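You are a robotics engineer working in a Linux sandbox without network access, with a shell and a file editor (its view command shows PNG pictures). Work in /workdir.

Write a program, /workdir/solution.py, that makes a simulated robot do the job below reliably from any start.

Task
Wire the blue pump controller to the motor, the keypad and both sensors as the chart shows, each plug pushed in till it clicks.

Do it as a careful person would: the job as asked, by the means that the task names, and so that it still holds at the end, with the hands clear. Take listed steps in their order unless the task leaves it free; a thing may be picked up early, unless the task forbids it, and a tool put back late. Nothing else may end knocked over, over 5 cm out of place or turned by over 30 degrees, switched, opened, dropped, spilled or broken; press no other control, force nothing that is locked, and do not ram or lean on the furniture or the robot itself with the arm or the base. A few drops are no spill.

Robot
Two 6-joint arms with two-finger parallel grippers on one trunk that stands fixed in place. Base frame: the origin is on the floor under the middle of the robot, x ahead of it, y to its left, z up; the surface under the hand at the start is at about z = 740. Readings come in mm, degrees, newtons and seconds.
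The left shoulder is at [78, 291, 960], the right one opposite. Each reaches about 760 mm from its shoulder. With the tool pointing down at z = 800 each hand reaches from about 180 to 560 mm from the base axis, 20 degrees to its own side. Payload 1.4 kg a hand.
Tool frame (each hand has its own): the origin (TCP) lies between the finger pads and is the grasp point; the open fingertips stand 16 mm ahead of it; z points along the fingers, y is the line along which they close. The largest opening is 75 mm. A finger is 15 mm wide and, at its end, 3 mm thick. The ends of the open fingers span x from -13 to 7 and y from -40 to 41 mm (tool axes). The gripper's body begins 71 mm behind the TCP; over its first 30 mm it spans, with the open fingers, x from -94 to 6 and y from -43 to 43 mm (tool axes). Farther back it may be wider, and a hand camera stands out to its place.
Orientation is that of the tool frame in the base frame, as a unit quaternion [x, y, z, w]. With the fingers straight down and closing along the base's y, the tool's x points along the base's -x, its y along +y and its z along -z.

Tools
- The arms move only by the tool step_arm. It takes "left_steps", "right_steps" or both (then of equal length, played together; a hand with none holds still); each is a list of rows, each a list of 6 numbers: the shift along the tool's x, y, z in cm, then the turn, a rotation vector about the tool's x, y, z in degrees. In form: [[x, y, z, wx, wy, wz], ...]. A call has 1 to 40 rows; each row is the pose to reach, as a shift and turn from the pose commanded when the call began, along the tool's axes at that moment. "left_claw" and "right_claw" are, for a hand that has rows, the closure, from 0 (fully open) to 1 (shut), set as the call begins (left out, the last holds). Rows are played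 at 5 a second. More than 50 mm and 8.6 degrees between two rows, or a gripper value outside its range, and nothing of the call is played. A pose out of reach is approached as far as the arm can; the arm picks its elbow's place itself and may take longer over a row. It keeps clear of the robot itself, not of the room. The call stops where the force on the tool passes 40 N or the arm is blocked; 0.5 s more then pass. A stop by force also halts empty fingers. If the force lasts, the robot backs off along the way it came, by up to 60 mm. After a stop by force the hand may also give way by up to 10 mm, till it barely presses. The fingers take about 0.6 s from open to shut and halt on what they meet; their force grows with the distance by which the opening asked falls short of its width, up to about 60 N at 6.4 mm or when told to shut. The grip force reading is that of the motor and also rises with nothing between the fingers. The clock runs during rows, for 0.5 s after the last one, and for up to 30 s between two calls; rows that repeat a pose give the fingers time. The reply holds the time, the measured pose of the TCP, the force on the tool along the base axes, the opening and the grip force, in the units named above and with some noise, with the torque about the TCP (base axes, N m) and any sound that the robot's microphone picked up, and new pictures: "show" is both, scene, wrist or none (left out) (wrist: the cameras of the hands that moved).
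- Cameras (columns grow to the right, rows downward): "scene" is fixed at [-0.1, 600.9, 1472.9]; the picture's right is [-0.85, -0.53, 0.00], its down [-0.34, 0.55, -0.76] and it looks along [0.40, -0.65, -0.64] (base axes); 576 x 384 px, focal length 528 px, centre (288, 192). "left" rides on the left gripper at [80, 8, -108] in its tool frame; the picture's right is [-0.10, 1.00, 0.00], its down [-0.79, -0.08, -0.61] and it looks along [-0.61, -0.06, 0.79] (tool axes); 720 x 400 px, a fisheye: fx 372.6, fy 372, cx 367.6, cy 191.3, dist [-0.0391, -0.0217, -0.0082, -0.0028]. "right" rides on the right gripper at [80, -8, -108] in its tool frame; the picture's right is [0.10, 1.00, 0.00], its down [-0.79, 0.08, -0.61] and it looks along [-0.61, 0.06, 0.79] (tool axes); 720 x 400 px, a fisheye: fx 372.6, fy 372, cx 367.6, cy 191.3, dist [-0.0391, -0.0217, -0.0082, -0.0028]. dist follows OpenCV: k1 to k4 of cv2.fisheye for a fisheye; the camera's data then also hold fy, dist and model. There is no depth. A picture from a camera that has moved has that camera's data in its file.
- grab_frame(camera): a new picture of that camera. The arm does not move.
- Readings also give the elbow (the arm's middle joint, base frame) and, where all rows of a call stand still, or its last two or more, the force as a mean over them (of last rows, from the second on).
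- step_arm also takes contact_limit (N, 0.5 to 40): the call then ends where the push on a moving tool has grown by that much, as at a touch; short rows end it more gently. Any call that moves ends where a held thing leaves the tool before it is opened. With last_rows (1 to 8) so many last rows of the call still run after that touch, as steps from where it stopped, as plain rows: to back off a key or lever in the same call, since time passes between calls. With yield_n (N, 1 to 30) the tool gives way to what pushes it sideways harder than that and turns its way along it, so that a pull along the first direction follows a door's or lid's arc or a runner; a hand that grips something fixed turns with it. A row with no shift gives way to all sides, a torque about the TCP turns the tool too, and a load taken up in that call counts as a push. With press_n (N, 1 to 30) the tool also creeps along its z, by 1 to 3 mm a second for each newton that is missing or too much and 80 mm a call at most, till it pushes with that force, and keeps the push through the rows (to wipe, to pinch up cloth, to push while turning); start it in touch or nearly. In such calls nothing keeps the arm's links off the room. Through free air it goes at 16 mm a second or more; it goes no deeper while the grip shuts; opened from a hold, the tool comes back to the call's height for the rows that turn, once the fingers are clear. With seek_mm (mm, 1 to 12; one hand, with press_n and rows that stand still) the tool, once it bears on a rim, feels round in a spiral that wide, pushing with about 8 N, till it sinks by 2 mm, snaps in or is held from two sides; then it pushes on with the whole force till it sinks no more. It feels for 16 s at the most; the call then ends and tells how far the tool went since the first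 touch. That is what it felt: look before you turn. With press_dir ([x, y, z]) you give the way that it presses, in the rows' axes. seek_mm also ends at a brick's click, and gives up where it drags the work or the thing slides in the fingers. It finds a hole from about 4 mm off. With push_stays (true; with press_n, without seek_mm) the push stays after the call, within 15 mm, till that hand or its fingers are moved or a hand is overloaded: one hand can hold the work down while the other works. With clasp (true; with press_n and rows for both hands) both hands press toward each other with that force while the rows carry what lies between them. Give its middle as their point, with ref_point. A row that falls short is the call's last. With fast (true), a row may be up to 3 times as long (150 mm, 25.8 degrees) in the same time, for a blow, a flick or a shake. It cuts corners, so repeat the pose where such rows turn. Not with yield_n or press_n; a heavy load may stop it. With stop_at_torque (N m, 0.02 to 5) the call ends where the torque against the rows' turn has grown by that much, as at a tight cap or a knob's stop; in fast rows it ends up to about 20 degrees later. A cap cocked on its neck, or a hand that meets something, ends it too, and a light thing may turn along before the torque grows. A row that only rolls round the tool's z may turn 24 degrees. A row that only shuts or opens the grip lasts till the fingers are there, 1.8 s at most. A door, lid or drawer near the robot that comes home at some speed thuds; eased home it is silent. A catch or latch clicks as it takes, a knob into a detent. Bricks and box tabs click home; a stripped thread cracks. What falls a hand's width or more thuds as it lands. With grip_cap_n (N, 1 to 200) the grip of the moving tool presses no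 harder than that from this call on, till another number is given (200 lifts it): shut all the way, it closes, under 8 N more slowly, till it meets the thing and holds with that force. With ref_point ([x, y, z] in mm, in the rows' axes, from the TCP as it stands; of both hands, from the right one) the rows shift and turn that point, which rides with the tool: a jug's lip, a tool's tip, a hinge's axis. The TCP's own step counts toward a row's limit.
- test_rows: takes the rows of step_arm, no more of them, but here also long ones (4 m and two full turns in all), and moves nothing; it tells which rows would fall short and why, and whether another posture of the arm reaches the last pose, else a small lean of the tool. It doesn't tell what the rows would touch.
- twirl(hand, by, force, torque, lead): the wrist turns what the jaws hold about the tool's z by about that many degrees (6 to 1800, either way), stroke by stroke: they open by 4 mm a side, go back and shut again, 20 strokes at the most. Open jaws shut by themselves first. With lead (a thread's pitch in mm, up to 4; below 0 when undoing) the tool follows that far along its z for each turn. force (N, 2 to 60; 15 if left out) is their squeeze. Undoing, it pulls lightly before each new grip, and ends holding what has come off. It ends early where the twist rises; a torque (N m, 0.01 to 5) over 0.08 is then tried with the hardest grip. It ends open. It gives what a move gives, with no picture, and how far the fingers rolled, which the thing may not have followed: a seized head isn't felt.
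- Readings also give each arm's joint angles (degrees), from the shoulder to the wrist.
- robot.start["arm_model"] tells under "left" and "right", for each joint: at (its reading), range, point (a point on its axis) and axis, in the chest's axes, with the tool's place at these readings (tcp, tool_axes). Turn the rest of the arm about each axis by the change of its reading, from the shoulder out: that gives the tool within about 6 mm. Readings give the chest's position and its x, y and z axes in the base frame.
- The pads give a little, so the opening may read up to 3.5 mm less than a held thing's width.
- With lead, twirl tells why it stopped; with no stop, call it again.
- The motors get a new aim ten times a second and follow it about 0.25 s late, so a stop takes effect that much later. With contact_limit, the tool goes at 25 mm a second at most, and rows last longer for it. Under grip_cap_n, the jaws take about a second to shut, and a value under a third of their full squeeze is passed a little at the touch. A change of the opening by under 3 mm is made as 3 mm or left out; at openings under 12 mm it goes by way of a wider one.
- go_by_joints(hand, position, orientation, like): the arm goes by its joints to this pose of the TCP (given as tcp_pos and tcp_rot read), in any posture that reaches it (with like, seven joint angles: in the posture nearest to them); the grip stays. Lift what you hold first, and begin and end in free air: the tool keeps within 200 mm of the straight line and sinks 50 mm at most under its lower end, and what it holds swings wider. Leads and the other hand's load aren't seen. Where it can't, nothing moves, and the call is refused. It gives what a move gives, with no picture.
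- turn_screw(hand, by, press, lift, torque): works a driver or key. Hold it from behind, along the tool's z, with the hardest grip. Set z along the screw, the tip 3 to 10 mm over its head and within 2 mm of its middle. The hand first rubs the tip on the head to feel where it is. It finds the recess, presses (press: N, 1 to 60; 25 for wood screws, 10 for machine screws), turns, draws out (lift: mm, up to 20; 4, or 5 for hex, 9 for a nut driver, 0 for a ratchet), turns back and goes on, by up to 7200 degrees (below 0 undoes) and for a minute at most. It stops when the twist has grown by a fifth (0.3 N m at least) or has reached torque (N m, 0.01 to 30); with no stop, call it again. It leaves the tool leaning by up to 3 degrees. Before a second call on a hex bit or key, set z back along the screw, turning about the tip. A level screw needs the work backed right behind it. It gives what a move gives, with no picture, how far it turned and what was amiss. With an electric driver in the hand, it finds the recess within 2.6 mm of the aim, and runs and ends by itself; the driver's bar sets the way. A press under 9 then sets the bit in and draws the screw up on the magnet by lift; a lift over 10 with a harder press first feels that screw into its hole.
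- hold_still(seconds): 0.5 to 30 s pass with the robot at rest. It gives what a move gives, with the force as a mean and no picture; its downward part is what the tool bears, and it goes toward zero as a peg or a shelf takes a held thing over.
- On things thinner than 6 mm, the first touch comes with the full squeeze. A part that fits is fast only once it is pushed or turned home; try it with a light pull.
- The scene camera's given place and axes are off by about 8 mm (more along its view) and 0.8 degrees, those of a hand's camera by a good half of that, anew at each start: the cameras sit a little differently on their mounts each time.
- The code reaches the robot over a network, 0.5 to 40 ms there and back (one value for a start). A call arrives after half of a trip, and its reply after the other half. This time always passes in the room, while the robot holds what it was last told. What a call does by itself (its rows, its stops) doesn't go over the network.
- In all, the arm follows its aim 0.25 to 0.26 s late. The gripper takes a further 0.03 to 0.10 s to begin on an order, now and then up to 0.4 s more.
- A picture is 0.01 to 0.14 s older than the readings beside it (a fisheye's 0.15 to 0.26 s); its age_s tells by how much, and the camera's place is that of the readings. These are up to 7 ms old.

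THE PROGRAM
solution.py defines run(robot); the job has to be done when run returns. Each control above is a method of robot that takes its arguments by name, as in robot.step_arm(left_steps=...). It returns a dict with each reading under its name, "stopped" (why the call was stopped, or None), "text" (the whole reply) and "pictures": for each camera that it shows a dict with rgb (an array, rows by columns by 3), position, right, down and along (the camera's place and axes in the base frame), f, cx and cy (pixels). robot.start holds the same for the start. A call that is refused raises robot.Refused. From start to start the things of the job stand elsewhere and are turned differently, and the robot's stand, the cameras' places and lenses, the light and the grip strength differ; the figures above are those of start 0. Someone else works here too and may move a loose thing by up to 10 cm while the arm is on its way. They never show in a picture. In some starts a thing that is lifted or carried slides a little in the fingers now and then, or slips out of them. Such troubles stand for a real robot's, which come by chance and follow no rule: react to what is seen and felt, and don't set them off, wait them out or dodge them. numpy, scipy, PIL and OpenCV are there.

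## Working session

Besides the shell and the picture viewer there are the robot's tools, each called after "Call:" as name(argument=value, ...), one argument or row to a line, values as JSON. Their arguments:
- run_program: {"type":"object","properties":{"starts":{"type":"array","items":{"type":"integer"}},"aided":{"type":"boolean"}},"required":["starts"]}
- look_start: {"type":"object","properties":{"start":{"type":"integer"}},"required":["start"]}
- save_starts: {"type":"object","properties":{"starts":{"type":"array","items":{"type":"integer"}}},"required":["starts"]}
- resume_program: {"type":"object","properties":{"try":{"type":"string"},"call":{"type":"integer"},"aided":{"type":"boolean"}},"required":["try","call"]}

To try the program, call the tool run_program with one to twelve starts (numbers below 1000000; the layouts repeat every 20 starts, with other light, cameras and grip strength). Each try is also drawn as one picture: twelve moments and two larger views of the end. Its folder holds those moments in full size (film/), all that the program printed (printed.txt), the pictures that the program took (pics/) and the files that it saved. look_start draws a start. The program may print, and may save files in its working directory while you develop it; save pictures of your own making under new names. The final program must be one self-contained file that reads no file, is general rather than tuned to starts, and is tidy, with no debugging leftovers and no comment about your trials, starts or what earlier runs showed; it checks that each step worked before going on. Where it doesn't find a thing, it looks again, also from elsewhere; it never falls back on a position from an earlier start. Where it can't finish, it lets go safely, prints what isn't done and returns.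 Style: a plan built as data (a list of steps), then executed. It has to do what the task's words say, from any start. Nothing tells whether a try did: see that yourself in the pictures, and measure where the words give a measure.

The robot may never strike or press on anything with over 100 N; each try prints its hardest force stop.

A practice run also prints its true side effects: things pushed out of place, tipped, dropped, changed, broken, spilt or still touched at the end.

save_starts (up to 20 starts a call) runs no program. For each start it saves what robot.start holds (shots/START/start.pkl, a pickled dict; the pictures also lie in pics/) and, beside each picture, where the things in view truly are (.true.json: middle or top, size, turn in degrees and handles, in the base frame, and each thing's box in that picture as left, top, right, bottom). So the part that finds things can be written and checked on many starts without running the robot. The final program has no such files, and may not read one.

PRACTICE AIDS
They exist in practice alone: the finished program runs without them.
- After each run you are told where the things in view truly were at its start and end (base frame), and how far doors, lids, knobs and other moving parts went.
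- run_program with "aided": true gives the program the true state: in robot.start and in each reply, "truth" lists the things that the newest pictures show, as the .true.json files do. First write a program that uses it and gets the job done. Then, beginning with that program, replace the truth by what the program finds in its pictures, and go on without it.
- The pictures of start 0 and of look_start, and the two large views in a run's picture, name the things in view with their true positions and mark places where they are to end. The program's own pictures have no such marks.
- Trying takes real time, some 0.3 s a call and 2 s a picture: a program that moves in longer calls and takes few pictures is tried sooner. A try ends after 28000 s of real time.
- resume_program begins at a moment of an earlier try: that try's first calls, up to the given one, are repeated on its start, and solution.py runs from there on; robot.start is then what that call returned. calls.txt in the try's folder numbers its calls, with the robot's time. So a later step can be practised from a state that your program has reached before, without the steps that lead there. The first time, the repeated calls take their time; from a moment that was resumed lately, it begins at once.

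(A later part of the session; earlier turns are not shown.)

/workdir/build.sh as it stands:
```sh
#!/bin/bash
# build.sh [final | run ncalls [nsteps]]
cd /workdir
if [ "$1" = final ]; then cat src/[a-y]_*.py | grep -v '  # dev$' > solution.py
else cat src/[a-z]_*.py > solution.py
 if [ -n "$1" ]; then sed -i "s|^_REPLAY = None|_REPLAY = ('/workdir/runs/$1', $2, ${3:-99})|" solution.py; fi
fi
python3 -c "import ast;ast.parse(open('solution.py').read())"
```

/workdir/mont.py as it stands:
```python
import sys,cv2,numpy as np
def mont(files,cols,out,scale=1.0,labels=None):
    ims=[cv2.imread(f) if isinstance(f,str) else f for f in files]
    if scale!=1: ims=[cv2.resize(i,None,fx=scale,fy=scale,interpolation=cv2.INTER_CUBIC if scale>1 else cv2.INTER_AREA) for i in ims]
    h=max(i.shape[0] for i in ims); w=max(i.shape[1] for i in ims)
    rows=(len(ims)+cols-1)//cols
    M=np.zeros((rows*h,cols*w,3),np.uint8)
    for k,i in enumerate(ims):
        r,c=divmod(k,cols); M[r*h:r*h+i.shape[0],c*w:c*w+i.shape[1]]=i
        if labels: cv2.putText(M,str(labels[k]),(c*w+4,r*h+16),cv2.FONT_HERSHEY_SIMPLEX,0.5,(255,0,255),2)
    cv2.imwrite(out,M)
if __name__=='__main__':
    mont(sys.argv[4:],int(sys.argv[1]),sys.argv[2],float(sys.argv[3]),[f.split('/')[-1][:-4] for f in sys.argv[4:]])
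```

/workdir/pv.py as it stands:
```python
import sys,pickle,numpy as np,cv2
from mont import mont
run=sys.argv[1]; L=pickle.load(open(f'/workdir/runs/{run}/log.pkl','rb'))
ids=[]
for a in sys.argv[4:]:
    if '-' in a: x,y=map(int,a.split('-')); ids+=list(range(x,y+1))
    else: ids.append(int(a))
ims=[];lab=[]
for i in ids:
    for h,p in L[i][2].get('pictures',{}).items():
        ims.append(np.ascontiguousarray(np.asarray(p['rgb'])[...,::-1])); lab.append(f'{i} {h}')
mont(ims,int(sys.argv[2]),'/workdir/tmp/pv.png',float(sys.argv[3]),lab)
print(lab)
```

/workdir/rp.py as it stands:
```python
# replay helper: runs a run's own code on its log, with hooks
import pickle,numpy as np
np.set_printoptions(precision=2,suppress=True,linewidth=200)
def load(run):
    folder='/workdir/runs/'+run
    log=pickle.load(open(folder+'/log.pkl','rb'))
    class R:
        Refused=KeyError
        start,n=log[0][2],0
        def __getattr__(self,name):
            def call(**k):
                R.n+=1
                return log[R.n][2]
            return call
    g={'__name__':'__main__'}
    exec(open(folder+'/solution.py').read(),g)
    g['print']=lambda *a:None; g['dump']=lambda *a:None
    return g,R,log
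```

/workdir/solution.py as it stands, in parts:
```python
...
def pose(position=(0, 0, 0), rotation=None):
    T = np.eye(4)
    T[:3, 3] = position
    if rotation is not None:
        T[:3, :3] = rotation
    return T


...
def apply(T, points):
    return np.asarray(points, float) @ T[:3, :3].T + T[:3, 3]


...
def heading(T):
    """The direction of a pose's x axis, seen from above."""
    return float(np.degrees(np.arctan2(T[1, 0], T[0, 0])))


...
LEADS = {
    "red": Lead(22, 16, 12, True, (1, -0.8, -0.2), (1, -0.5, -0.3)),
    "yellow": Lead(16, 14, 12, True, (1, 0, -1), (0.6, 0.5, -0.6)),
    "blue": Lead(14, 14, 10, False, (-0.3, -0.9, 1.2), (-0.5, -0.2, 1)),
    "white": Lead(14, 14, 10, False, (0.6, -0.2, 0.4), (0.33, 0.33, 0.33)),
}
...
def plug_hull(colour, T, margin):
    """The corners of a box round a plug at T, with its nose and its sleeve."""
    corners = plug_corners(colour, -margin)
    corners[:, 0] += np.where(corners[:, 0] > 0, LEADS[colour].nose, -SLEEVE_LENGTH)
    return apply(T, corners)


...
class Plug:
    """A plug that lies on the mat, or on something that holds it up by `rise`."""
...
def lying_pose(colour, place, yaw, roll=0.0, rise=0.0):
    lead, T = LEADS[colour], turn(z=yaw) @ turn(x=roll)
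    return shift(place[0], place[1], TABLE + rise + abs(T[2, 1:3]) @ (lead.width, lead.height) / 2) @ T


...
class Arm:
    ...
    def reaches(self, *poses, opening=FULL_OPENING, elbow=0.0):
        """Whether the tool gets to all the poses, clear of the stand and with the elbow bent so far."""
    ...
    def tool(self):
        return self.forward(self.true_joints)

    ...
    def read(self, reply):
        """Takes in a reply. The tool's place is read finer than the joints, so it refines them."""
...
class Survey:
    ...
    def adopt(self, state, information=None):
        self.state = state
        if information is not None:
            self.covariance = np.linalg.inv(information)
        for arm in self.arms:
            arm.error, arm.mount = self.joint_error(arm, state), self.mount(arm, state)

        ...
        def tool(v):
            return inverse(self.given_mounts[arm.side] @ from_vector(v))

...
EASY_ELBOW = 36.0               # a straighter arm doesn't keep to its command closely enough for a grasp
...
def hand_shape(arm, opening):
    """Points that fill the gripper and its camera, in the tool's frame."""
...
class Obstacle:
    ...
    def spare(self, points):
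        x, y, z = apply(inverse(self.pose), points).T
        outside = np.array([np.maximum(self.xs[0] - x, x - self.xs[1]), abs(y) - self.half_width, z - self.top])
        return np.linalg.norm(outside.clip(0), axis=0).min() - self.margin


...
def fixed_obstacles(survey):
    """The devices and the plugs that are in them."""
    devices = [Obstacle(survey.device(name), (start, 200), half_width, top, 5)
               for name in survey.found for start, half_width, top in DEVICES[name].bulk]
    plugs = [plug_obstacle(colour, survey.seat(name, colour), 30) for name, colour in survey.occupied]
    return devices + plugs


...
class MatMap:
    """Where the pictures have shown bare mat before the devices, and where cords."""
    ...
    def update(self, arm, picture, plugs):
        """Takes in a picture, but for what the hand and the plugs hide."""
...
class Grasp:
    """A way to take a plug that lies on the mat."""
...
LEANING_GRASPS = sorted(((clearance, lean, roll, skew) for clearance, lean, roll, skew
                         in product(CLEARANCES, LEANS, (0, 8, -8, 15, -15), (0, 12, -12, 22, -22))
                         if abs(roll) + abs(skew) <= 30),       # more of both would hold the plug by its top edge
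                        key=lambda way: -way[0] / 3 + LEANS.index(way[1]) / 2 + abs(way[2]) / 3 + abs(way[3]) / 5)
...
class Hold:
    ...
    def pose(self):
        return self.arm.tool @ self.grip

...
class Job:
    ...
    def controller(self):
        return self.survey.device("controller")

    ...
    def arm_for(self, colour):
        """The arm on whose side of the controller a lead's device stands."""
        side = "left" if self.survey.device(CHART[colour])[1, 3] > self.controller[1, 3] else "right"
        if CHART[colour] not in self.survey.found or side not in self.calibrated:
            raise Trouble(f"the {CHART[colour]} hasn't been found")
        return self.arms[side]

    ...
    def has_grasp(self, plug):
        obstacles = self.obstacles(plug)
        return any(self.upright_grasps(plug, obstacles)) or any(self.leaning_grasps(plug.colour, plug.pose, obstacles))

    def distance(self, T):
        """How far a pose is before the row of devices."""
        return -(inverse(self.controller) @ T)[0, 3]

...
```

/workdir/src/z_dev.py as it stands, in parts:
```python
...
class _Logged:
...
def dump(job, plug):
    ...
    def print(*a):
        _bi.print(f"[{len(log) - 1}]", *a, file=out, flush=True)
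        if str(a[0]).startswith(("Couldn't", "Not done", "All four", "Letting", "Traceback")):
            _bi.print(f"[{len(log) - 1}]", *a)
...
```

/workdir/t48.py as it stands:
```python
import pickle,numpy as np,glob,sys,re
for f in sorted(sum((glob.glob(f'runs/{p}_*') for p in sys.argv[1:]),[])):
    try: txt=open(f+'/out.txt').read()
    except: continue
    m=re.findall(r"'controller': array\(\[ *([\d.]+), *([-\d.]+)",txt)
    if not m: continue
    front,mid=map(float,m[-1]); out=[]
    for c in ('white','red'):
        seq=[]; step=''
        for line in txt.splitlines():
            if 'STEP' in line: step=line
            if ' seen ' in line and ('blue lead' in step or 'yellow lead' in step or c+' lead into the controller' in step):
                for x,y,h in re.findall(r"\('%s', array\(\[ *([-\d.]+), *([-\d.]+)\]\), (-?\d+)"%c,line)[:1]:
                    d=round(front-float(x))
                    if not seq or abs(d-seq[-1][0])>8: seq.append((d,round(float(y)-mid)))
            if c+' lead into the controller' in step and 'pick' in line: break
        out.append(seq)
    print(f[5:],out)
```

Call:
run_program(
  starts=[80,82,86,87,84,97],
  aided=true,
)

```text
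start 80: the program ran to its end; ended at 1159 s after 432 calls; force stops 0; side effects: none; picture: runs/039_start80/film.png
truly, at the start (base frame, mm): red lead middle [351.0, 233.0, 742.0]; red plug middle [323.0, 103.0, 748.0], turned 177.0 degrees; red plug middle [367.0, 101.0, 748.0], turned 177.0 degrees; yellow lead middle [426.0, 293.0, 743.0]; yellow plug middle [422.0, 184.0, 747.0], turned -170.0 degrees; yellow plug middle [465.0, 192.0, 747.0], turned -170.0 degrees; blue lead middle [426.0, -41.0, 743.0]; blue plug middle [421.0, 66.0, 747.0], turned -9.0 degrees; blue plug middle [465.0, 59.0, 747.0], turned -10.0 degrees; white lead middle [455.0, -206.0, 743.0]; white plug middle [421.0, -78.0, 747.0], turned 6.0 degrees; white plug middle [465.0, -74.0, 747.0], turned 5.0 degrees
truly, at the end (base frame, mm): red lead middle [419.0, 216.0, 762.0]; red plug middle [525.0, 74.0, 785.0], turned -90.0 degrees; red plug middle [525.0, 359.0, 785.0], turned -89.0 degrees; yellow lead middle [424.0, 181.0, 763.0]; yellow plug middle [526.0, 122.0, 785.0], turned -90.0 degrees; yellow plug middle [526.0, 240.0, 785.0], turned -90.0 degrees; blue lead middle [424.0, -81.0, 763.0]; blue plug middle [524.0, -22.0, 785.0], turned -90.0 degrees; blue plug middle [524.0, -140.0, 785.0], turned -90.0 degrees; white lead middle [425.0, -116.0, 766.0]; white plug middle [524.0, 26.0, 785.0], turned -90.0 degrees; white plug middle [524.0, -260.0, 785.0], turned -91.0 degrees
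[82] Couldn't plug the blue lead into the pressure sensor: test slide
[95] Couldn't plug the blue lead into the pressure sensor: test slide
[166] Couldn't plug the yellow lead into the keypad: test slide
[187] Couldn't plug the yellow lead into the keypad: the yellow plug isn't seen between the fingers
[255] Couldn't plug the red lead into the controller: the red plug isn't seen between the fingers
[286] Couldn't plug the red lead into the controller: the red plug hasn't got to its socket
[357] Couldn't plug the white lead into the controller: the white plug isn't seen between the fingers
[383] Couldn't plug the white lead into the controller: the white plug isn't seen between the fingers
[432] All four leads are plugged in.

start 82: the program ran to its end; ended at 1101 s after 415 calls; force stops 0; side effects: none; picture: runs/039_start82/film.png
truly, at the start (base frame, mm): red lead middle [392.0, 304.0, 742.0]; red plug middle [333.0, 185.0, 748.0], turned 163.0 degrees; red plug middle [375.0, 172.0, 748.0], turned 163.0 degrees; yellow lead middle [463.0, 238.0, 743.0]; yellow plug middle [428.0, 135.0, 747.0], turned 172.0 degrees; yellow plug middle [471.0, 129.0, 747.0], turned 172.0 degrees; blue lead middle [457.0, -73.0, 743.0]; blue plug middle [439.0, 32.0, 747.0], turned -2.0 degrees; blue plug middle [483.0, 31.0, 747.0], turned -2.0 degrees; white lead middle [360.0, -35.0, 742.0]; white plug middle [311.0, 87.0, 747.0], turned 12.0 degrees; white plug middle [354.0, 97.0, 747.0], turned 12.0 degrees
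truly, at the end (base frame, mm): red lead middle [419.0, 268.0, 762.0]; red plug middle [525.0, 124.0, 785.0], turned -90.0 degrees; red plug middle [525.0, 410.0, 784.0], turned -89.0 degrees; yellow lead middle [424.0, 232.0, 762.0]; yellow plug middle [525.0, 172.0, 784.0], turned -90.0 degrees; yellow plug middle [525.0, 290.0, 785.0], turned -90.0 degrees; blue lead middle [424.0, -32.0, 763.0]; blue plug middle [524.0, 28.0, 785.0], turned -90.0 degrees; blue plug middle [524.0, -90.0, 785.0], turned -90.0 degrees; white lead middle [420.0, -68.0, 763.0]; white plug middle [523.0, 76.0, 786.0], turned -90.0 degrees; white plug middle [524.0, -210.0, 785.0], turned -90.0 degrees
[73] Couldn't plug the blue lead into the pressure sensor: test slide
[87] Couldn't plug the blue lead into the pressure sensor: test slide
[157] Couldn't plug the yellow lead into the keypad: test slide
[173] Couldn't plug the yellow lead into the keypad: the yellow plug isn't seen between the fingers
[242] Couldn't plug the red lead into the controller: the red plug isn't seen between the fingers
[273] Couldn't plug the red lead into the controller: the red plug hasn't got to its socket
[331] Couldn't plug the white lead into the controller: the white plug isn't seen between the fingers
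[358] Couldn't plug the white lead into the controller: the white plug isn't seen between the fingers
[415] All four leads are plugged in.

start 86: the program ran to its end; ended at 1208 s after 440 calls; force stops 0; side effects: none; picture: runs/039_start86/film.png
truly, at the start (base frame, mm): red lead middle [354.0, 340.0, 742.0]; red plug middle [278.0, 230.0, 748.0], turned 155.0 degrees; red plug middle [317.0, 212.0, 748.0], turned 155.0 degrees; yellow lead middle [421.0, 139.0, 743.0]; yellow plug middle [356.0, 52.0, 747.0], turned 154.0 degrees; yellow plug middle [395.0, 33.0, 747.0], turned 154.0 degrees; blue lead middle [455.0, -208.0, 743.0]; blue plug middle [399.0, -124.0, 747.0], turned 33.0 degrees; blue plug middle [436.0, -100.0, 747.0], turned 33.0 degrees; white lead middle [275.0, -242.0, 742.0]; white plug middle [259.0, -111.0, 747.0], turned -2.0 degrees; white plug middle [303.0, -113.0, 747.0], turned -3.0 degrees
truly, at the end (base frame, mm): red lead middle [370.0, 217.0, 761.0]; red plug middle [475.0, 74.0, 785.0], turned -90.0 degrees; red plug middle [475.0, 360.0, 785.0], turned -90.0 degrees; yellow lead middle [377.0, 250.0, 763.0]; yellow plug middle [469.0, 202.0, 747.0], turned 51.0 degrees; yellow plug middle [476.0, 240.0, 785.0], turned 90.0 degrees; blue lead middle [386.0, -71.0, 764.0]; blue plug middle [474.0, -140.0, 785.0], turned -90.0 degrees; blue plug middle [473.0, -22.0, 784.0], turned -90.0 degrees; white lead middle [370.0, -118.0, 762.0]; white plug middle [474.0, 26.0, 785.0], turned -89.0 degrees; white plug middle [474.0, -260.0, 785.0], turned -90.0 degrees
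[87] Couldn't plug the blue lead into the pressure sensor: test slide
[118] Couldn't plug the blue lead into the pressure sensor: test slide
[186] Couldn't plug the yellow lead into the keypad: test slide
[202] Couldn't plug the yellow lead into the keypad: the yellow plug isn't seen between the fingers
[240] Couldn't plug the yellow lead into the controller: no hand has room at the yellow plug
[242] Couldn't plug the yellow lead into the controller: no hand has room at the yellow plug
[244] Couldn't plug the yellow lead into the controller: no hand has room at the yellow plug
[246] Couldn't plug the yellow lead into the controller: no hand has room at the yellow plug
[248] Couldn't plug the yellow lead into the controller: no hand has room at the yellow plug
[262] Couldn't plug the red lead into the controller: the red plug isn't seen between the fingers
[281] Couldn't plug the red lead into the controller: the red plug hasn't got to its socket
[342] Couldn't plug the white lead into the controller: the white plug isn't seen between the fingers
[355] Couldn't plug the white lead into the controller: the white plug isn't seen between the fingers
[429] Couldn't see that the yellow plug is home in the controller: no hand has room at the yellow plug
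[431] Couldn't see that the yellow plug is home in the controller: no hand has room at the yellow plug
[433] Couldn't see that the yellow plug is home in the controller: no hand has room at the yellow plug
[435] Couldn't see that the yellow plug is home in the controller: no hand has room at the yellow plug
[437] Couldn't see that the yellow plug is home in the controller: no hand has room at the yellow plug
[440] Not done: plug the yellow lead into the controller

start 87: the program ran to its end; ended at 1233 s after 460 calls; force stops 0; side effects: none; picture: runs/039_start87/film.png
truly, at the start (base frame, mm): red lead middle [316.0, 14.0, 742.0]; red plug middle [381.0, -102.0, 748.0], turned -142.0 degrees; red plug middle [415.0, -75.0, 748.0], turned -142.0 degrees; yellow lead middle [347.0, 188.0, 743.0]; yellow plug middle [360.0, 80.0, 747.0], turned -162.0 degrees; yellow plug middle [402.0, 94.0, 747.0], turned -162.0 degrees; blue lead middle [431.0, -362.0, 743.0]; blue plug middle [404.0, -258.0, 747.0], turned 3.0 degrees; blue plug middle [448.0, -256.0, 747.0], turned 3.0 degrees; white lead middle [347.0, -301.0, 742.0]; white plug middle [369.0, -177.0, 747.0], turned -8.0 degrees; white plug middle [413.0, -183.0, 747.0], turned -8.0 degrees
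truly, at the end (base frame, mm): red lead middle [369.0, 117.0, 762.0]; red plug middle [475.0, -26.0, 784.0], turned -90.0 degrees; red plug middle [475.0, 260.0, 785.0], turned -90.0 degrees; yellow lead middle [374.0, 81.0, 763.0]; yellow plug middle [475.0, 22.0, 785.0], turned -90.0 degrees; yellow plug middle [475.0, 140.0, 785.0], turned -90.0 degrees; blue lead middle [385.0, -181.0, 763.0]; blue plug middle [473.0, -240.0, 785.0], turned -91.0 degrees; blue plug middle [473.0, -122.0, 784.0], turned -90.0 degrees; white lead middle [371.0, -211.0, 762.0]; white plug middle [474.0, -74.0, 785.0], turned -90.0 degrees; white plug middle [474.0, -360.0, 785.0], turned -90.0 degrees
[99] Couldn't plug the blue lead into the pressure sensor: test slide
[129] Couldn't plug the blue lead into the pressure sensor: test slide
[201] Couldn't plug the yellow lead into the keypad: test slide
[217] Couldn't plug the yellow lead into the keypad: the yellow plug isn't seen between the fingers
[288] Couldn't plug the red lead into the controller: the red plug isn't seen between the fingers
[318] Couldn't plug the red lead into the controller: the red plug hasn't got to its socket
[375] Couldn't plug the white lead into the controller: the white plug isn't seen between the fingers
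[410] Couldn't plug the white lead into the controller: the white plug isn't seen between the fingers
[460] All four leads are plugged in.

start 84: the program ran to its end; ended at 1099 s after 398 calls; force stops 0; side effects: none; picture: runs/039_start84/film.png
truly, at the start (base frame, mm): red lead middle [329.0, 218.0, 744.0]; red plug middle [257.0, 105.0, 748.0], turned 156.0 degrees; red plug middle [297.0, 89.0, 749.0], turned 159.0 degrees; yellow lead middle [348.0, 112.0, 743.0]; yellow plug middle [338.0, 4.0, 747.0], turned -173.0 degrees; yellow plug middle [381.0, 9.0, 747.0], turned -174.0 degrees; blue lead middle [447.0, -262.0, 743.0]; blue plug middle [388.0, -172.0, 747.0], turned 22.0 degrees; blue plug middle [428.0, -156.0, 747.0], turned 22.0 degrees; white lead middle [342.0, -218.0, 742.0]; white plug middle [276.0, -104.0, 747.0], turned 21.0 degrees; white plug middle [317.0, -89.0, 747.0], turned 21.0 degrees
truly, at the end (base frame, mm): red lead middle [370.0, 116.0, 763.0]; red plug middle [475.0, -26.0, 785.0], turned -90.0 degrees; red plug middle [475.0, 260.0, 785.0], turned -90.0 degrees; yellow lead middle [374.0, 82.0, 763.0]; yellow plug middle [475.0, 22.0, 785.0], turned -90.0 degrees; yellow plug middle [476.0, 140.0, 785.0], turned -90.0 degrees; blue lead middle [374.0, -182.0, 762.0]; blue plug middle [474.0, -122.0, 784.0], turned -90.0 degrees; blue plug middle [474.0, -240.0, 785.0], turned -90.0 degrees; white lead middle [370.0, -218.0, 763.0]; white plug middle [474.0, -74.0, 785.0], turned -90.0 degrees; white plug middle [474.0, -360.0, 785.0], turned -90.0 degrees
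[73] Couldn't plug the blue lead into the pressure sensor: test slide
[86] Couldn't plug the blue lead into the pressure sensor: test slide
[154] Couldn't plug the yellow lead into the keypad: test slide
[170] Couldn't plug the yellow lead into the keypad: the yellow plug isn't seen between the fingers
[243] Couldn't plug the red lead into the controller: the red plug isn't seen between the fingers
[273] Couldn't plug the red lead into the controller: the red plug hasn't got to its socket
[329] Couldn't plug the white lead into the controller: the white plug isn't seen between the fingers
[354] Couldn't plug the white lead into the controller: the white plug isn't seen between the fingers
[398] All four leads are plugged in.

start 97: the program ran to its end; ended at 1110 s after 435 calls; force stops 0; side effects: none; picture: runs/039_start97/film.png
truly, at the start (base frame, mm): red lead middle [317.0, 129.0, 742.0]; red plug middle [290.0, -1.0, 748.0], turned 178.0 degrees; red plug middle [334.0, -3.0, 748.0], turned 178.0 degrees; yellow lead middle [497.0, 139.0, 743.0]; yellow plug middle [440.0, 46.0, 747.0], turned 160.0 degrees; yellow plug middle [482.0, 31.0, 747.0], turned 160.0 degrees; blue lead middle [402.0, -177.0, 743.0]; blue plug middle [383.0, -71.0, 747.0], turned -2.0 degrees; blue plug middle [427.0, -73.0, 747.0], turned -2.0 degrees; white lead middle [294.0, -316.0, 742.0]; white plug middle [274.0, -186.0, 747.0], turned -1.0 degrees; white plug middle [318.0, -186.0, 747.0], turned -1.0 degrees
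truly, at the end (base frame, mm): red lead middle [419.0, 63.0, 761.0]; red plug middle [525.0, -76.0, 785.0], turned -90.0 degrees; red plug middle [525.0, 210.0, 785.0], turned -89.0 degrees; yellow lead middle [438.0, 13.0, 774.0]; yellow plug middle [525.0, 90.0, 785.0], turned -90.0 degrees; yellow plug middle [525.0, -28.0, 785.0], turned -90.0 degrees; blue lead middle [424.0, -231.0, 763.0]; blue plug middle [524.0, -172.0, 785.0], turned -90.0 degrees; blue plug middle [524.0, -290.0, 785.0], turned -90.0 degrees; white lead middle [420.0, -268.0, 763.0]; white plug middle [524.0, -124.0, 785.0], turned -90.0 degrees; white plug middle [524.0, -410.0, 785.0], turned -90.0 degrees
[71] Couldn't plug the blue lead into the pressure sensor: test slide
[84] Couldn't plug the blue lead into the pressure sensor: test slide
[155] Couldn't plug the yellow lead into the keypad: test slide
[171] Couldn't plug the yellow lead into the keypad: the yellow plug isn't seen between the fingers
[240] Couldn't plug the red lead into the controller: the red plug isn't seen between the fingers
[250] Couldn't plug the red lead into the controller: the red plug has slid in the fingers
[287] Couldn't plug the red lead into the controller: the red plug hasn't got to its socket
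[364] Couldn't plug the white lead into the controller: the white plug isn't seen between the fingers
[389] Couldn't plug the white lead into the controller: the white plug isn't seen between the fingers
[435] All four leads are plugged in.
```

```bash
cd /workdir; awk -F'[][]' '$2>=176 && $2<=242' runs/039_start86/out.txt | grep -v "look\|feed\|room [0-9-]\|lined\|stroke" | cut -c1-220; python3 pv.py 039_start86 3 0.7 178-241; python3 t48.py 039
```

```text
[176] check controller blue 1.73 0.01
[176] STEP plug the yellow lead into the keypad
[179] seen [('yellow', array([355.,  49.]), -119, -1, 2.5), ('yellow', array([398.,  35.]), -120, 0, 2.5), ('red', array([277., 234.]), -97, 1, 2.12), ('white', array([ 253., -118.]), 88, -10, 1.9)]
[181] hover 0.0 0.89 0.84 [1.82 1.98 0.53 0.91 1.73 2.54] [398.51  32.67 747.43] -117 1
[181] pick yellow [398.51  32.67 747.  ] -117 left 36.0 35 8.0 0.0 0
[182] hover 0 0.91 0.75 [ 0.46 -0.73  1.04  0.83 -0.84 -0.44] [397.64  32.59 748.04] -118 1
[183] miss [-0.33 -1.1  -0.82  0.06 -0.04 -0.05] [-1.1  2.1  4.2]
[185] grip 0.89 [ 0.25 -0.13  1.29 -0.   -0.64  0.01] 0.89 [-0.13 -0.11  1.46 -0.01 -0.71  0.  ] 15.0 [-8.06  0.14 10.94]
[186] grip 0.85 [-0.19  0.04  1.34  0.08 -0.37  0.07] 0.82 [-1.75  0.13  2.01  0.04  0.17  0.04] 15.0 [-7.67 -0.02 10.84]
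[186] FAULT slid ('yellow', 'keypad')
[186] Couldn't plug the yellow lead into the keypad: test slide
[186] set down [403.2  234.19 748.3 ] -1 0
[193] seen [('yellow', array([320.,  72.]), -88, 4, 2.42), ('red', array([261., 228.]), -93, 7, 2.12), ('yellow', array([414., 233.]), -158, -5, 1.9), ('white', array([ 252., -118.]), 88, -10, 1.74)]
[194] hover 0.0 0.92 0.85 [ 0.02 -0.87  4.22 -4.91 12.56  1.37] [319.1   72.68 746.72] -86 -1
[194] pick yellow [319.1   72.68 747.  ] -86 left 36.0 35 8.0 0.0 0
[195] hover 0 0.91 0.84 [-0.07 -0.04  0.05 -0.06 -0.07  0.39] [319.06  72.75 747.05] -86 0
[196] miss [ 0.2  -1.21  0.17  0.17  0.17  0.12] [-0.8  1.5  3.5]
[198] grip 0.92 [ 0.24 -0.09  0.13 -0.02 -0.46 -0.05] 0.92 [ 0.7  -0.12 -0.07 -0.01 -0.85 -0.02] 15.0 [-7.75  0.08 10.78]
[199] grip 0.87 [-0.2   0.02  0.31  0.04 -0.33  0.01] 0.87 [-0.53  0.04  0.44  0.03 -0.35 -0.01] 15.0 [-7.33 -0.02 10.57]
[199] FAULT drop far ('yellow', 'keypad')
[202] grip 0.0 [0. 0. 0. 0. 0. 0.] 0.29 [-6.1  -0.29 12.02  0.01 11.04  0.12] 0.0 [-7.59 -0.   10.84]
[202] Couldn't plug the yellow lead into the keypad: the yellow plug isn't seen between the fingers
[206] seen [('red', array([260., 229.]), -90, 10, 2.37), ('white', array([ 252., -118.]), 87, -10, 2.01)]
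[208] seen [('red', array([260., 229.]), -90, 10, 2.37), ('yellow', array([457., 189.]), -11, 0, 2.3), ('white', array([ 254., -117.]), 85, -12, 2.28), ('yellow', array([441., 230.]), 17, 0, 2.19)]
[209] hover 0.0 0.9 0.78 [ 0.57 -0.06  0.14  0.49 -0.61 -0.06] [441.19 229.89 747.34] 17 0
[209] pick yellow [441.19 229.89 747.  ] 17 left 30.0 35 8.0 0.0 0
[210] hover 0 0.91 0.77 [-0.03 -0.03  0.38  0.22  0.68 -0.06] [441.17 229.85 747.38] 17 0
[211] miss [-0.63 -0.71  0.94  0.23 -0.32  0.09] [-0.9 -0.2  2.9]
[213] grip 0.92 [0.19 0.03 0.4  0.01 0.42 0.03] 0.9 [-0.13  0.04  0.55 -0.    0.75  0.01] 15.1 [-7.2  -0.02 10.18]
[213] set down [413.77 270.88 748.3 ] -1 0
[219] seen [('red', array([256., 229.]), -86, 10, 2.3), ('yellow', array([414., 273.]), 7, 0, 2.26), ('yellow', array([423., 210.]), -30, 0, 2.12), ('white', array([ 252., -117.]), 87, -9, 1.96)]
[220] hover 0.0 0.92 0.8 [ 0.25 -0.49  0.35  0.64 -0.92 -0.33] [414.51 272.42 747.33] 7 0
[220] pick yellow [414.51 272.42 747.  ] 7 left 36.0 35 8.0 0.0 0
[221] hover 0 0.91 0.77 [ 0.67 -0.15  0.23  0.09  0.46  0.02] [415.19 272.34 747.23] 7 0
[222] miss [ 1.52 -0.88 -0.86  0.29  0.07 -0.02] [-1.6  0.2  4.3]
[224] grip 0.92 [ 0.16  0.07  0.46  0.02  0.05 -0.04] 0.92 [-0.06  0.08  0.56  0.02  0.18 -0.05] 15.0 [-9.92 -0.07 10.35]
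[225] grip 0.89 [ 0.26  0.13  0.43 -0.    0.04  0.02] 0.89 [ 0.2   0.14  0.47 -0.01  0.11  0.02] 15.0 [-10.02  -0.13  10.38]
[226] grip 0.87 [ 0.29  0.05  0.33  0.04 -0.08 -0.11] 0.87 [ 0.46  0.04  0.27  0.05 -0.19 -0.1 ] 15.0 [-10.03  -0.06  10.5 ]
[227] grip 0.89 [ 0.12  0.08  0.36  0.04 -0.38 -0.11] 0.89 [ 0.25  0.07  0.32  0.05 -0.62 -0.11] 15.0 [-9.81 -0.09 10.52]
[238] check keypad yellow 1.78 -0.09
[238] STEP plug the yellow lead into the controller
[240] seen [('red', array([255., 229.]), -86, 10, 2.38), ('yellow', array([464., 196.]), -38, 0, 2.26), ('white', array([ 252., -117.]), 87, -10, 1.92)]
[240] Couldn't plug the yellow lead into the controller: no hand has room at the yellow plug
[242] seen [('red', array([255., 229.]), -86, 9, 2.38), ('yellow', array([463., 196.]), -39, 0, 2.23), ('white', array([ 251., -117.]), 87, -10, 1.88)]
[242] Couldn't plug the yellow lead into the controller: no hand has room at the yellow plug
['178 left', '179 left', '181 left', '182 left', '185 left', '186 left', '192 left', '193 left', '194 left', '195 left', '198 left', '199 left', '202 left', '205 left', '206 left', '207 left', '208 left', '209 left', '210 left', '213 left', '218 left', '219 left', '220 left', '221 left', '224 left', '225 left', '226 left', '227 left', '238 left', '239 left', '240 left', '241 left']
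039_start80 [[(235, -116), (276, -122)], [(221, 64)]]
039_start82 [[(231, -26)], [(199, 135), (219, 130)]]
039_start84 [[(205, -105)], [(235, 170), (249, 169)]]
039_start86 [[(237, -157)], [(211, 198), (229, 184)]]
039_start87 [[(232, -126)], [(222, 75)]]
039_start97 [[(269, -87)], [(258, 102)]]
```

View /workdir/tmp/pv.png

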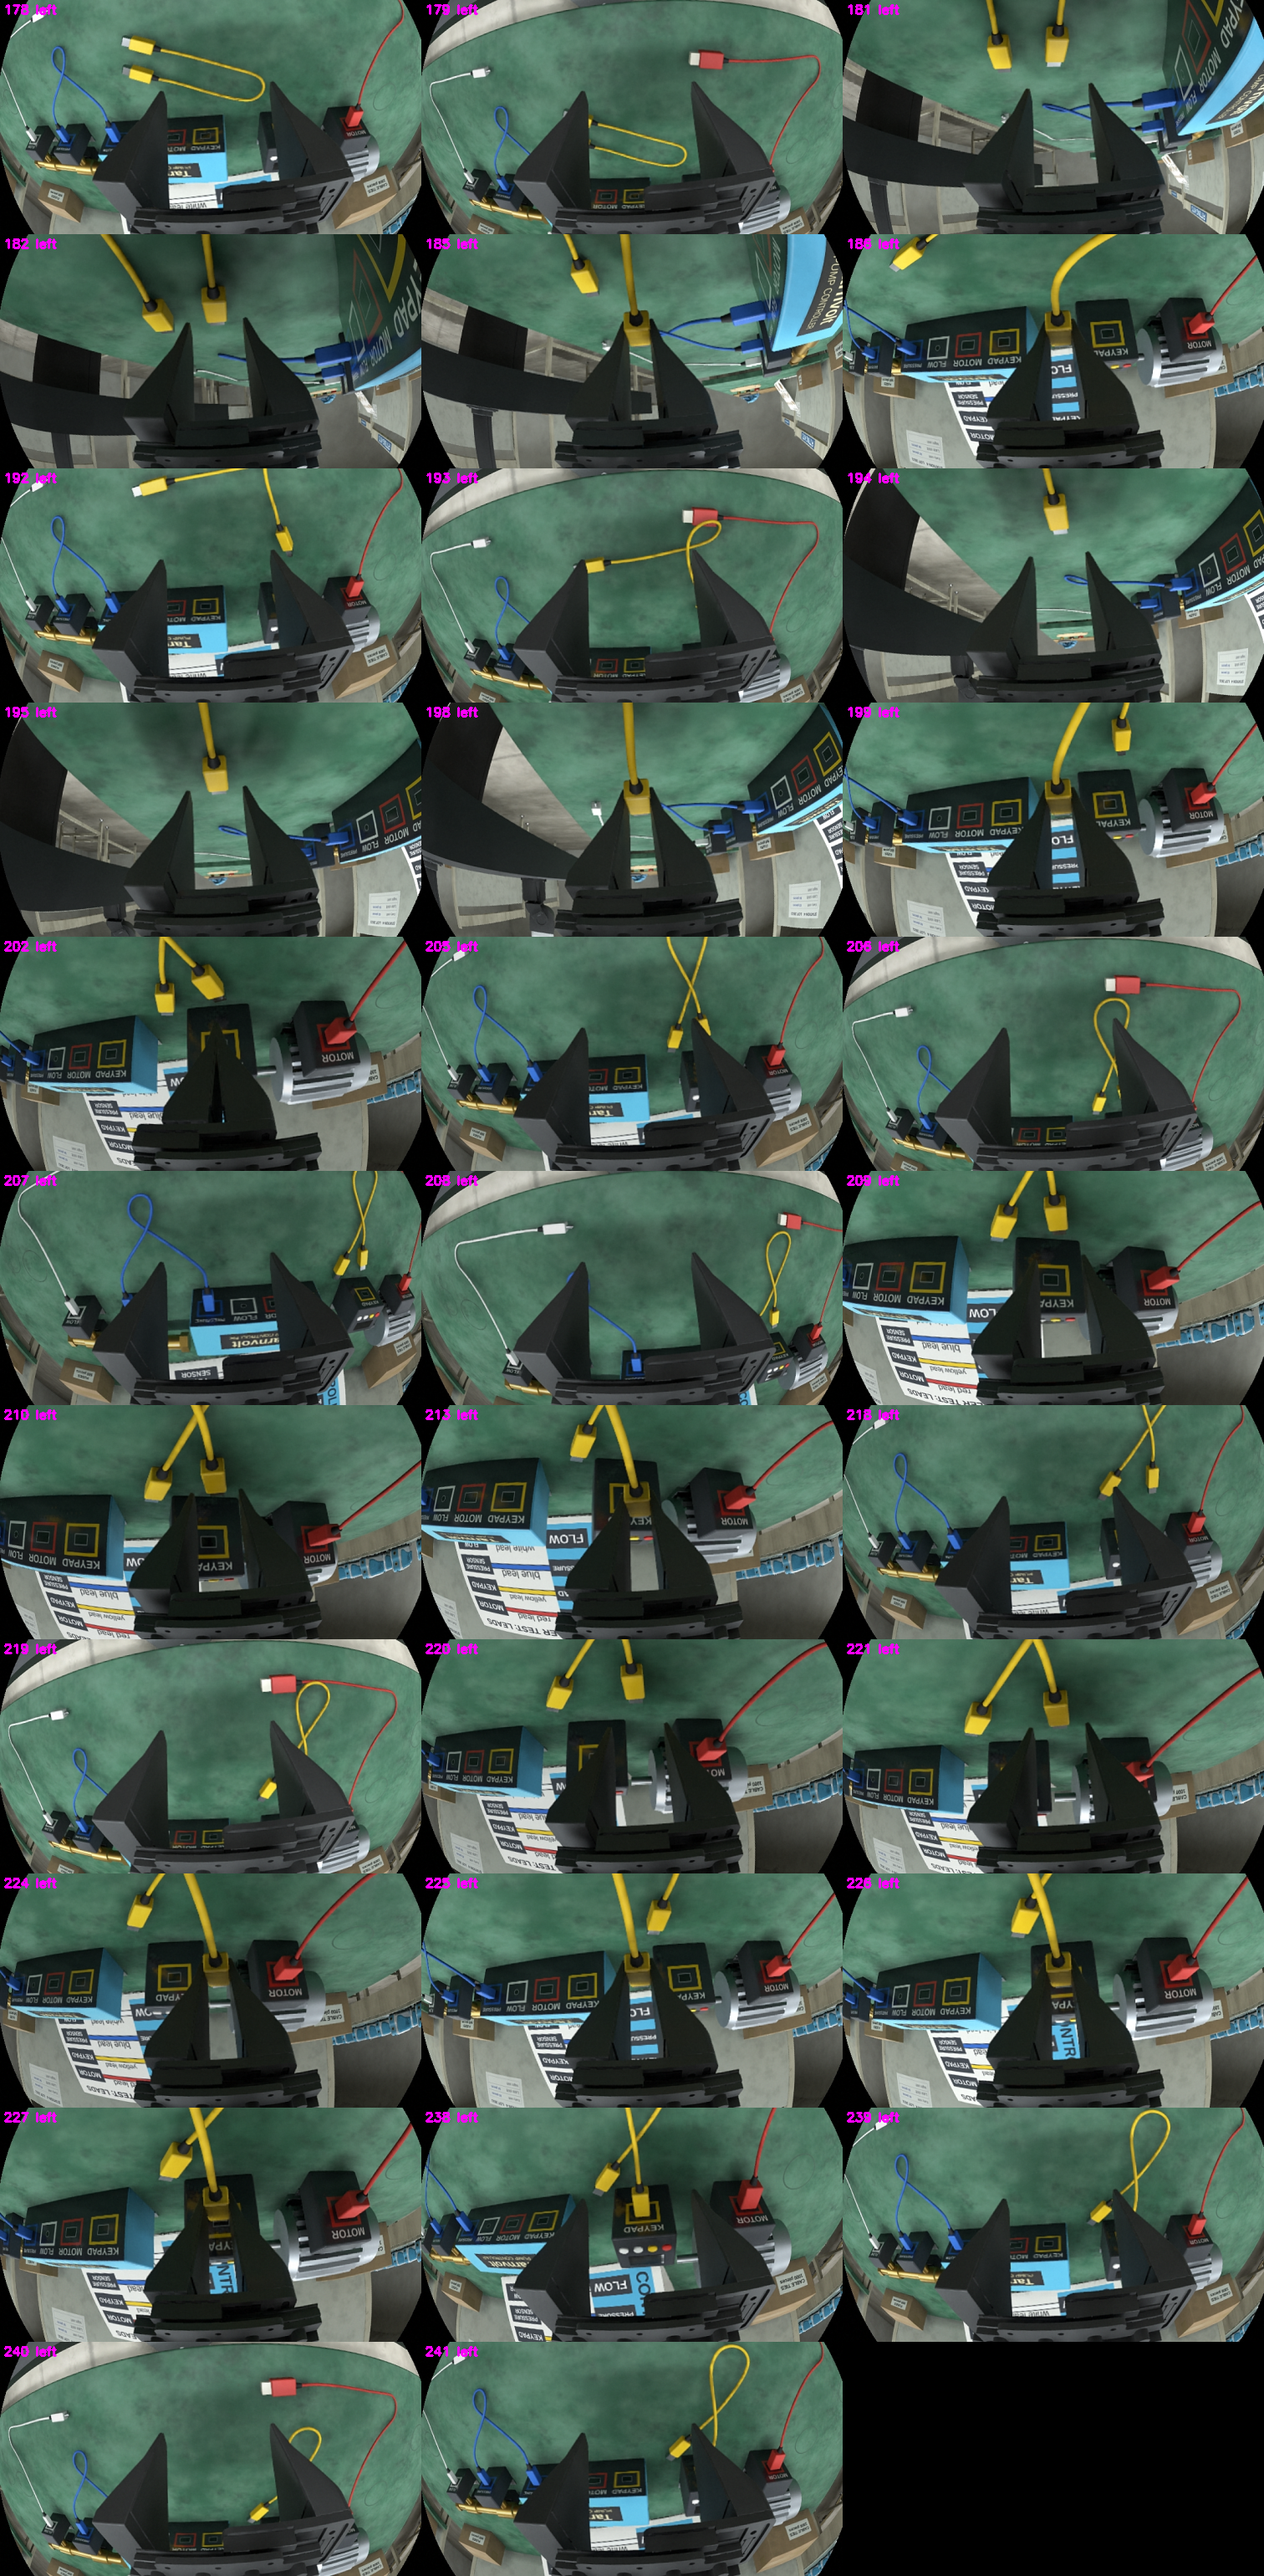

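```bash
cd /workdir; cat > t49.py <<'E'
# save job state at search calls
import sys,time,pickle
from rp import load
import numpy as np
run=sys.argv[1]; at=set(map(int,sys.argv[2:]))
g,R,log=load(run)
old=g['Job'].search
class Stop(BaseException): pass
def search(self,colour):
    out=old(self,colour)
    if R.n in at:
        at.discard(R.n)
        s=self.survey
        st=dict(state=s.state,found=s.found,occupied=s.occupied,loose=[(p.colour,p.pose,p.score) for p in self.loose],colour=colour,start={k:v for k,v in log[0][2].items()},
                errors={h:(a.error,a.mount) for h,a in self.arms.items()},bare=self.mat.bare,cords=self.mat.cords)
        pickle.dump(st,open(f'tmp/state_{run}_{R.n}.pkl','wb'))
        print('saved',R.n,[(p.colour,p.place,round(g['heading'](p.pose))) for p in out])
        if not at: raise Stop
    return out
g['Job'].search=search
try: g['_run'](R())
except Stop: pass
E
grep -h "no hand has room" -B1 runs/037_start66/out.txt | grep seen | cut -c1-300 | head -2;  grep -h "no hand has room" -B3 runs/037_start67/out.txt | grep "seen\|hover" | cut -c1-300 | head -3
python3 t49.py 039_start86 240 & python3 t49.py 037_start66 288; wait; grep -l "no hand has room" runs/*/out.txt
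```

```text
[485] seen [('red', array([430.,   5.]), -88, 1, 2.19), ('white', array([ 256., -167.]), 107, -1, 2.17)]
[486] hover 0.87 0.8 [ 0.73 -1.34  5.21 56.81  7.59  2.5 ] [428.22   4.73 753.46] -82 57
[489] seen [('red', array([429.,   4.]), -89, 0, 2.3), ('white', array([ 256., -167.]), 106, -1, 2.15), ('blue', array([ 448., -173.]), -53, -1, 1.95)]
saved 240 [('yellow', array([463.93, 196.21, 746.85]), -38)]
runs/020_start13/out.txt
runs/020_start19/out.txt
runs/020_start3/out.txt
runs/022_start3/out.txt
runs/023_start8/out.txt
runs/033_start63/out.txt
runs/037_start66/out.txt
runs/037_start67/out.txt
runs/039_start86/out.txt
```

```bash
cd /workdir; ./build.sh; cat > t50.py <<'E'
import pickle,numpy as np,time,sys
from itertools import product
N={}; exec(open('/workdir/solution.py').read(),N); globals().update({k:v for k,v in N.items() if not k.startswith('_') and k!='print'})
st=pickle.load(open('tmp/state_039_start86_240.pkl','rb'))
class R: start=st['start']
job=Job(R()); s=job.survey; s.found=st['found']; s.adopt(st['state']); job.calibrated={'left','right'}
job.mat=MatMap(job.controller); job.mat.bare[:]=1
rng=np.random.default_rng(0)
base={('flow sensor','white'),('motor','red')}
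stages=[('blue',base|{('pressure sensor','blue')}),('yellow',base|{('pressure sensor','blue'),('controller','blue'),('keypad','yellow')}),
        ('red',base|{('pressure sensor','blue'),('controller','blue'),('keypad','yellow'),('controller','yellow')}),
        ('white',base|{('pressure sensor','blue'),('controller','blue'),('keypad','yellow'),('controller','yellow'),('controller','red')})]
def best(grasps,T,obs,above=0):
    out=[]
    for g in grasps:
        pts=apply(g.tool(T,above),shapes.setdefault((g.arm.side,round(g.opening)),hand_shape(g.arm,g.opening)))
        out.append((min(o.spare(pts) for o in obs),g))
    out.sort(key=lambda p:-p[0])
    for sp,g in out[:25]:
        if g.arm.reaches(g.tool(T,above),g.tool(T,70),opening=g.opening,elbow=EASY_ELBOW): return sp
    return -99
shapes={}
cases=[('yellow',stages[1][1],lying_pose('yellow',(469,202),-39)),('red',stages[2][1],lying_pose('red',(430,105),-82))]
while len(cases)<60:
    colour,occ=stages[rng.integers(4)]; sign=job.arm_for(colour).sign
    T=lying_pose(colour,job.controller[:2,3]+(-rng.uniform(12,75),sign*rng.uniform(0,230)),rng.uniform(-100,100))
    s.occupied=occ
    if min(o.spare(plug_hull(colour,T,0))+o.margin for o in fixed_obstacles(s)[:6])>0.1: cases.append((colour,occ,T))
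for colour,occ,T in cases:
    s.occupied=occ; plug=Plug(colour,T,2,np.zeros(3)); job.loose=[]
    if job.has_grasp(plug): print('ok'); continue
    obs=[o for o in fixed_obstacles(s) if np.linalg.norm(o.pose[:2,3]-T[:2,3])<220]; arm=job.arm_for(colour); w=LEADS[colour].width
    cur=[Grasp(a,w+10,0,b,r,k) for a in job.arms.values() for b in (0,8,-8) for r in (0,12,-12,22,-22) for k in (0,180)]+[Grasp(arm,w+10+22*np.radians(abs(k)),l,8,r,k) for c,l,r,k in LEANING_GRASPS if c==10]
    ext=[Grasp(arm,w+10+22*np.radians(abs(k)),l,b,r,k) for l in (0,20,40) for b in (-8,0,8,14) for r in (0,12,-12,22,-22) for k in (0,20,-20,40,-40)]
    drag=[Grasp(arm,0,l,b,r,k-heading(T)) for l in (20,40) for b in (0,) for r in (0,20,-20) for k in (0,30,-30,60,-60)]
    print(colour,np.round([job.distance(T),T[1,3]-job.controller[1,3],heading(T)]),np.round([best(cur,T,obs),best(ext,T,obs),best(drag,T,obs,10)],1),flush=True)
E
timeout 570 python3 t50.py | sort | uniq -c
```

```text
      1 blue [  33. -209.   12.] [-99.   -1.3   6.7]
      1 blue [  45. -195.  -71.] [-3.  -1.2 -3. ]
     41 ok
      1 red [ 16. 197. -93.] [-4.7 -5.  -3. ]
      1 red [ 17. 199.  96.] [-4. -4. -3.]
      1 red [ 22. 226.  14.] [-2.6  0.3 10.4]
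      1 red [ 34. 155. -60.] [-3.   7.6 15.1]
      1 red [ 42. 191. -98.] [-3. -3. -3.]
      1 red [ 58.  62. -82.] [-0.2  3.2 -3. ]
      1 red [ 68. 210.  21.] [-99.    4.1   6.4]
      1 red [45. 98. 24.] [-99.   -0.4  10. ]
      1 red [46. 79. 99.] [-3. -3. -3.]
      1 white [  55. -198.  -51.] [-3.   7.4 -2.2]
      1 white [  58. -212.  -47.] [-1.5 15.8 12.4]
      1 white [ 14. -77. -70.] [-3.  -3.1 -3. ]
      1 white [ 31. -42.  76.] [-3.   6.7  4.4]
      1 white [ 35. -18.  31.] [-0.9  5.5  8.8]
      1 yellow [ 21. 159. -39.] [-3.   2.   9.9]
      1 yellow [ 47. 225.  55.] [-1.6 15.6 15.4]
      1 yellow [ 56. 158. -22.] [-0.2  8.9 20.3]
```

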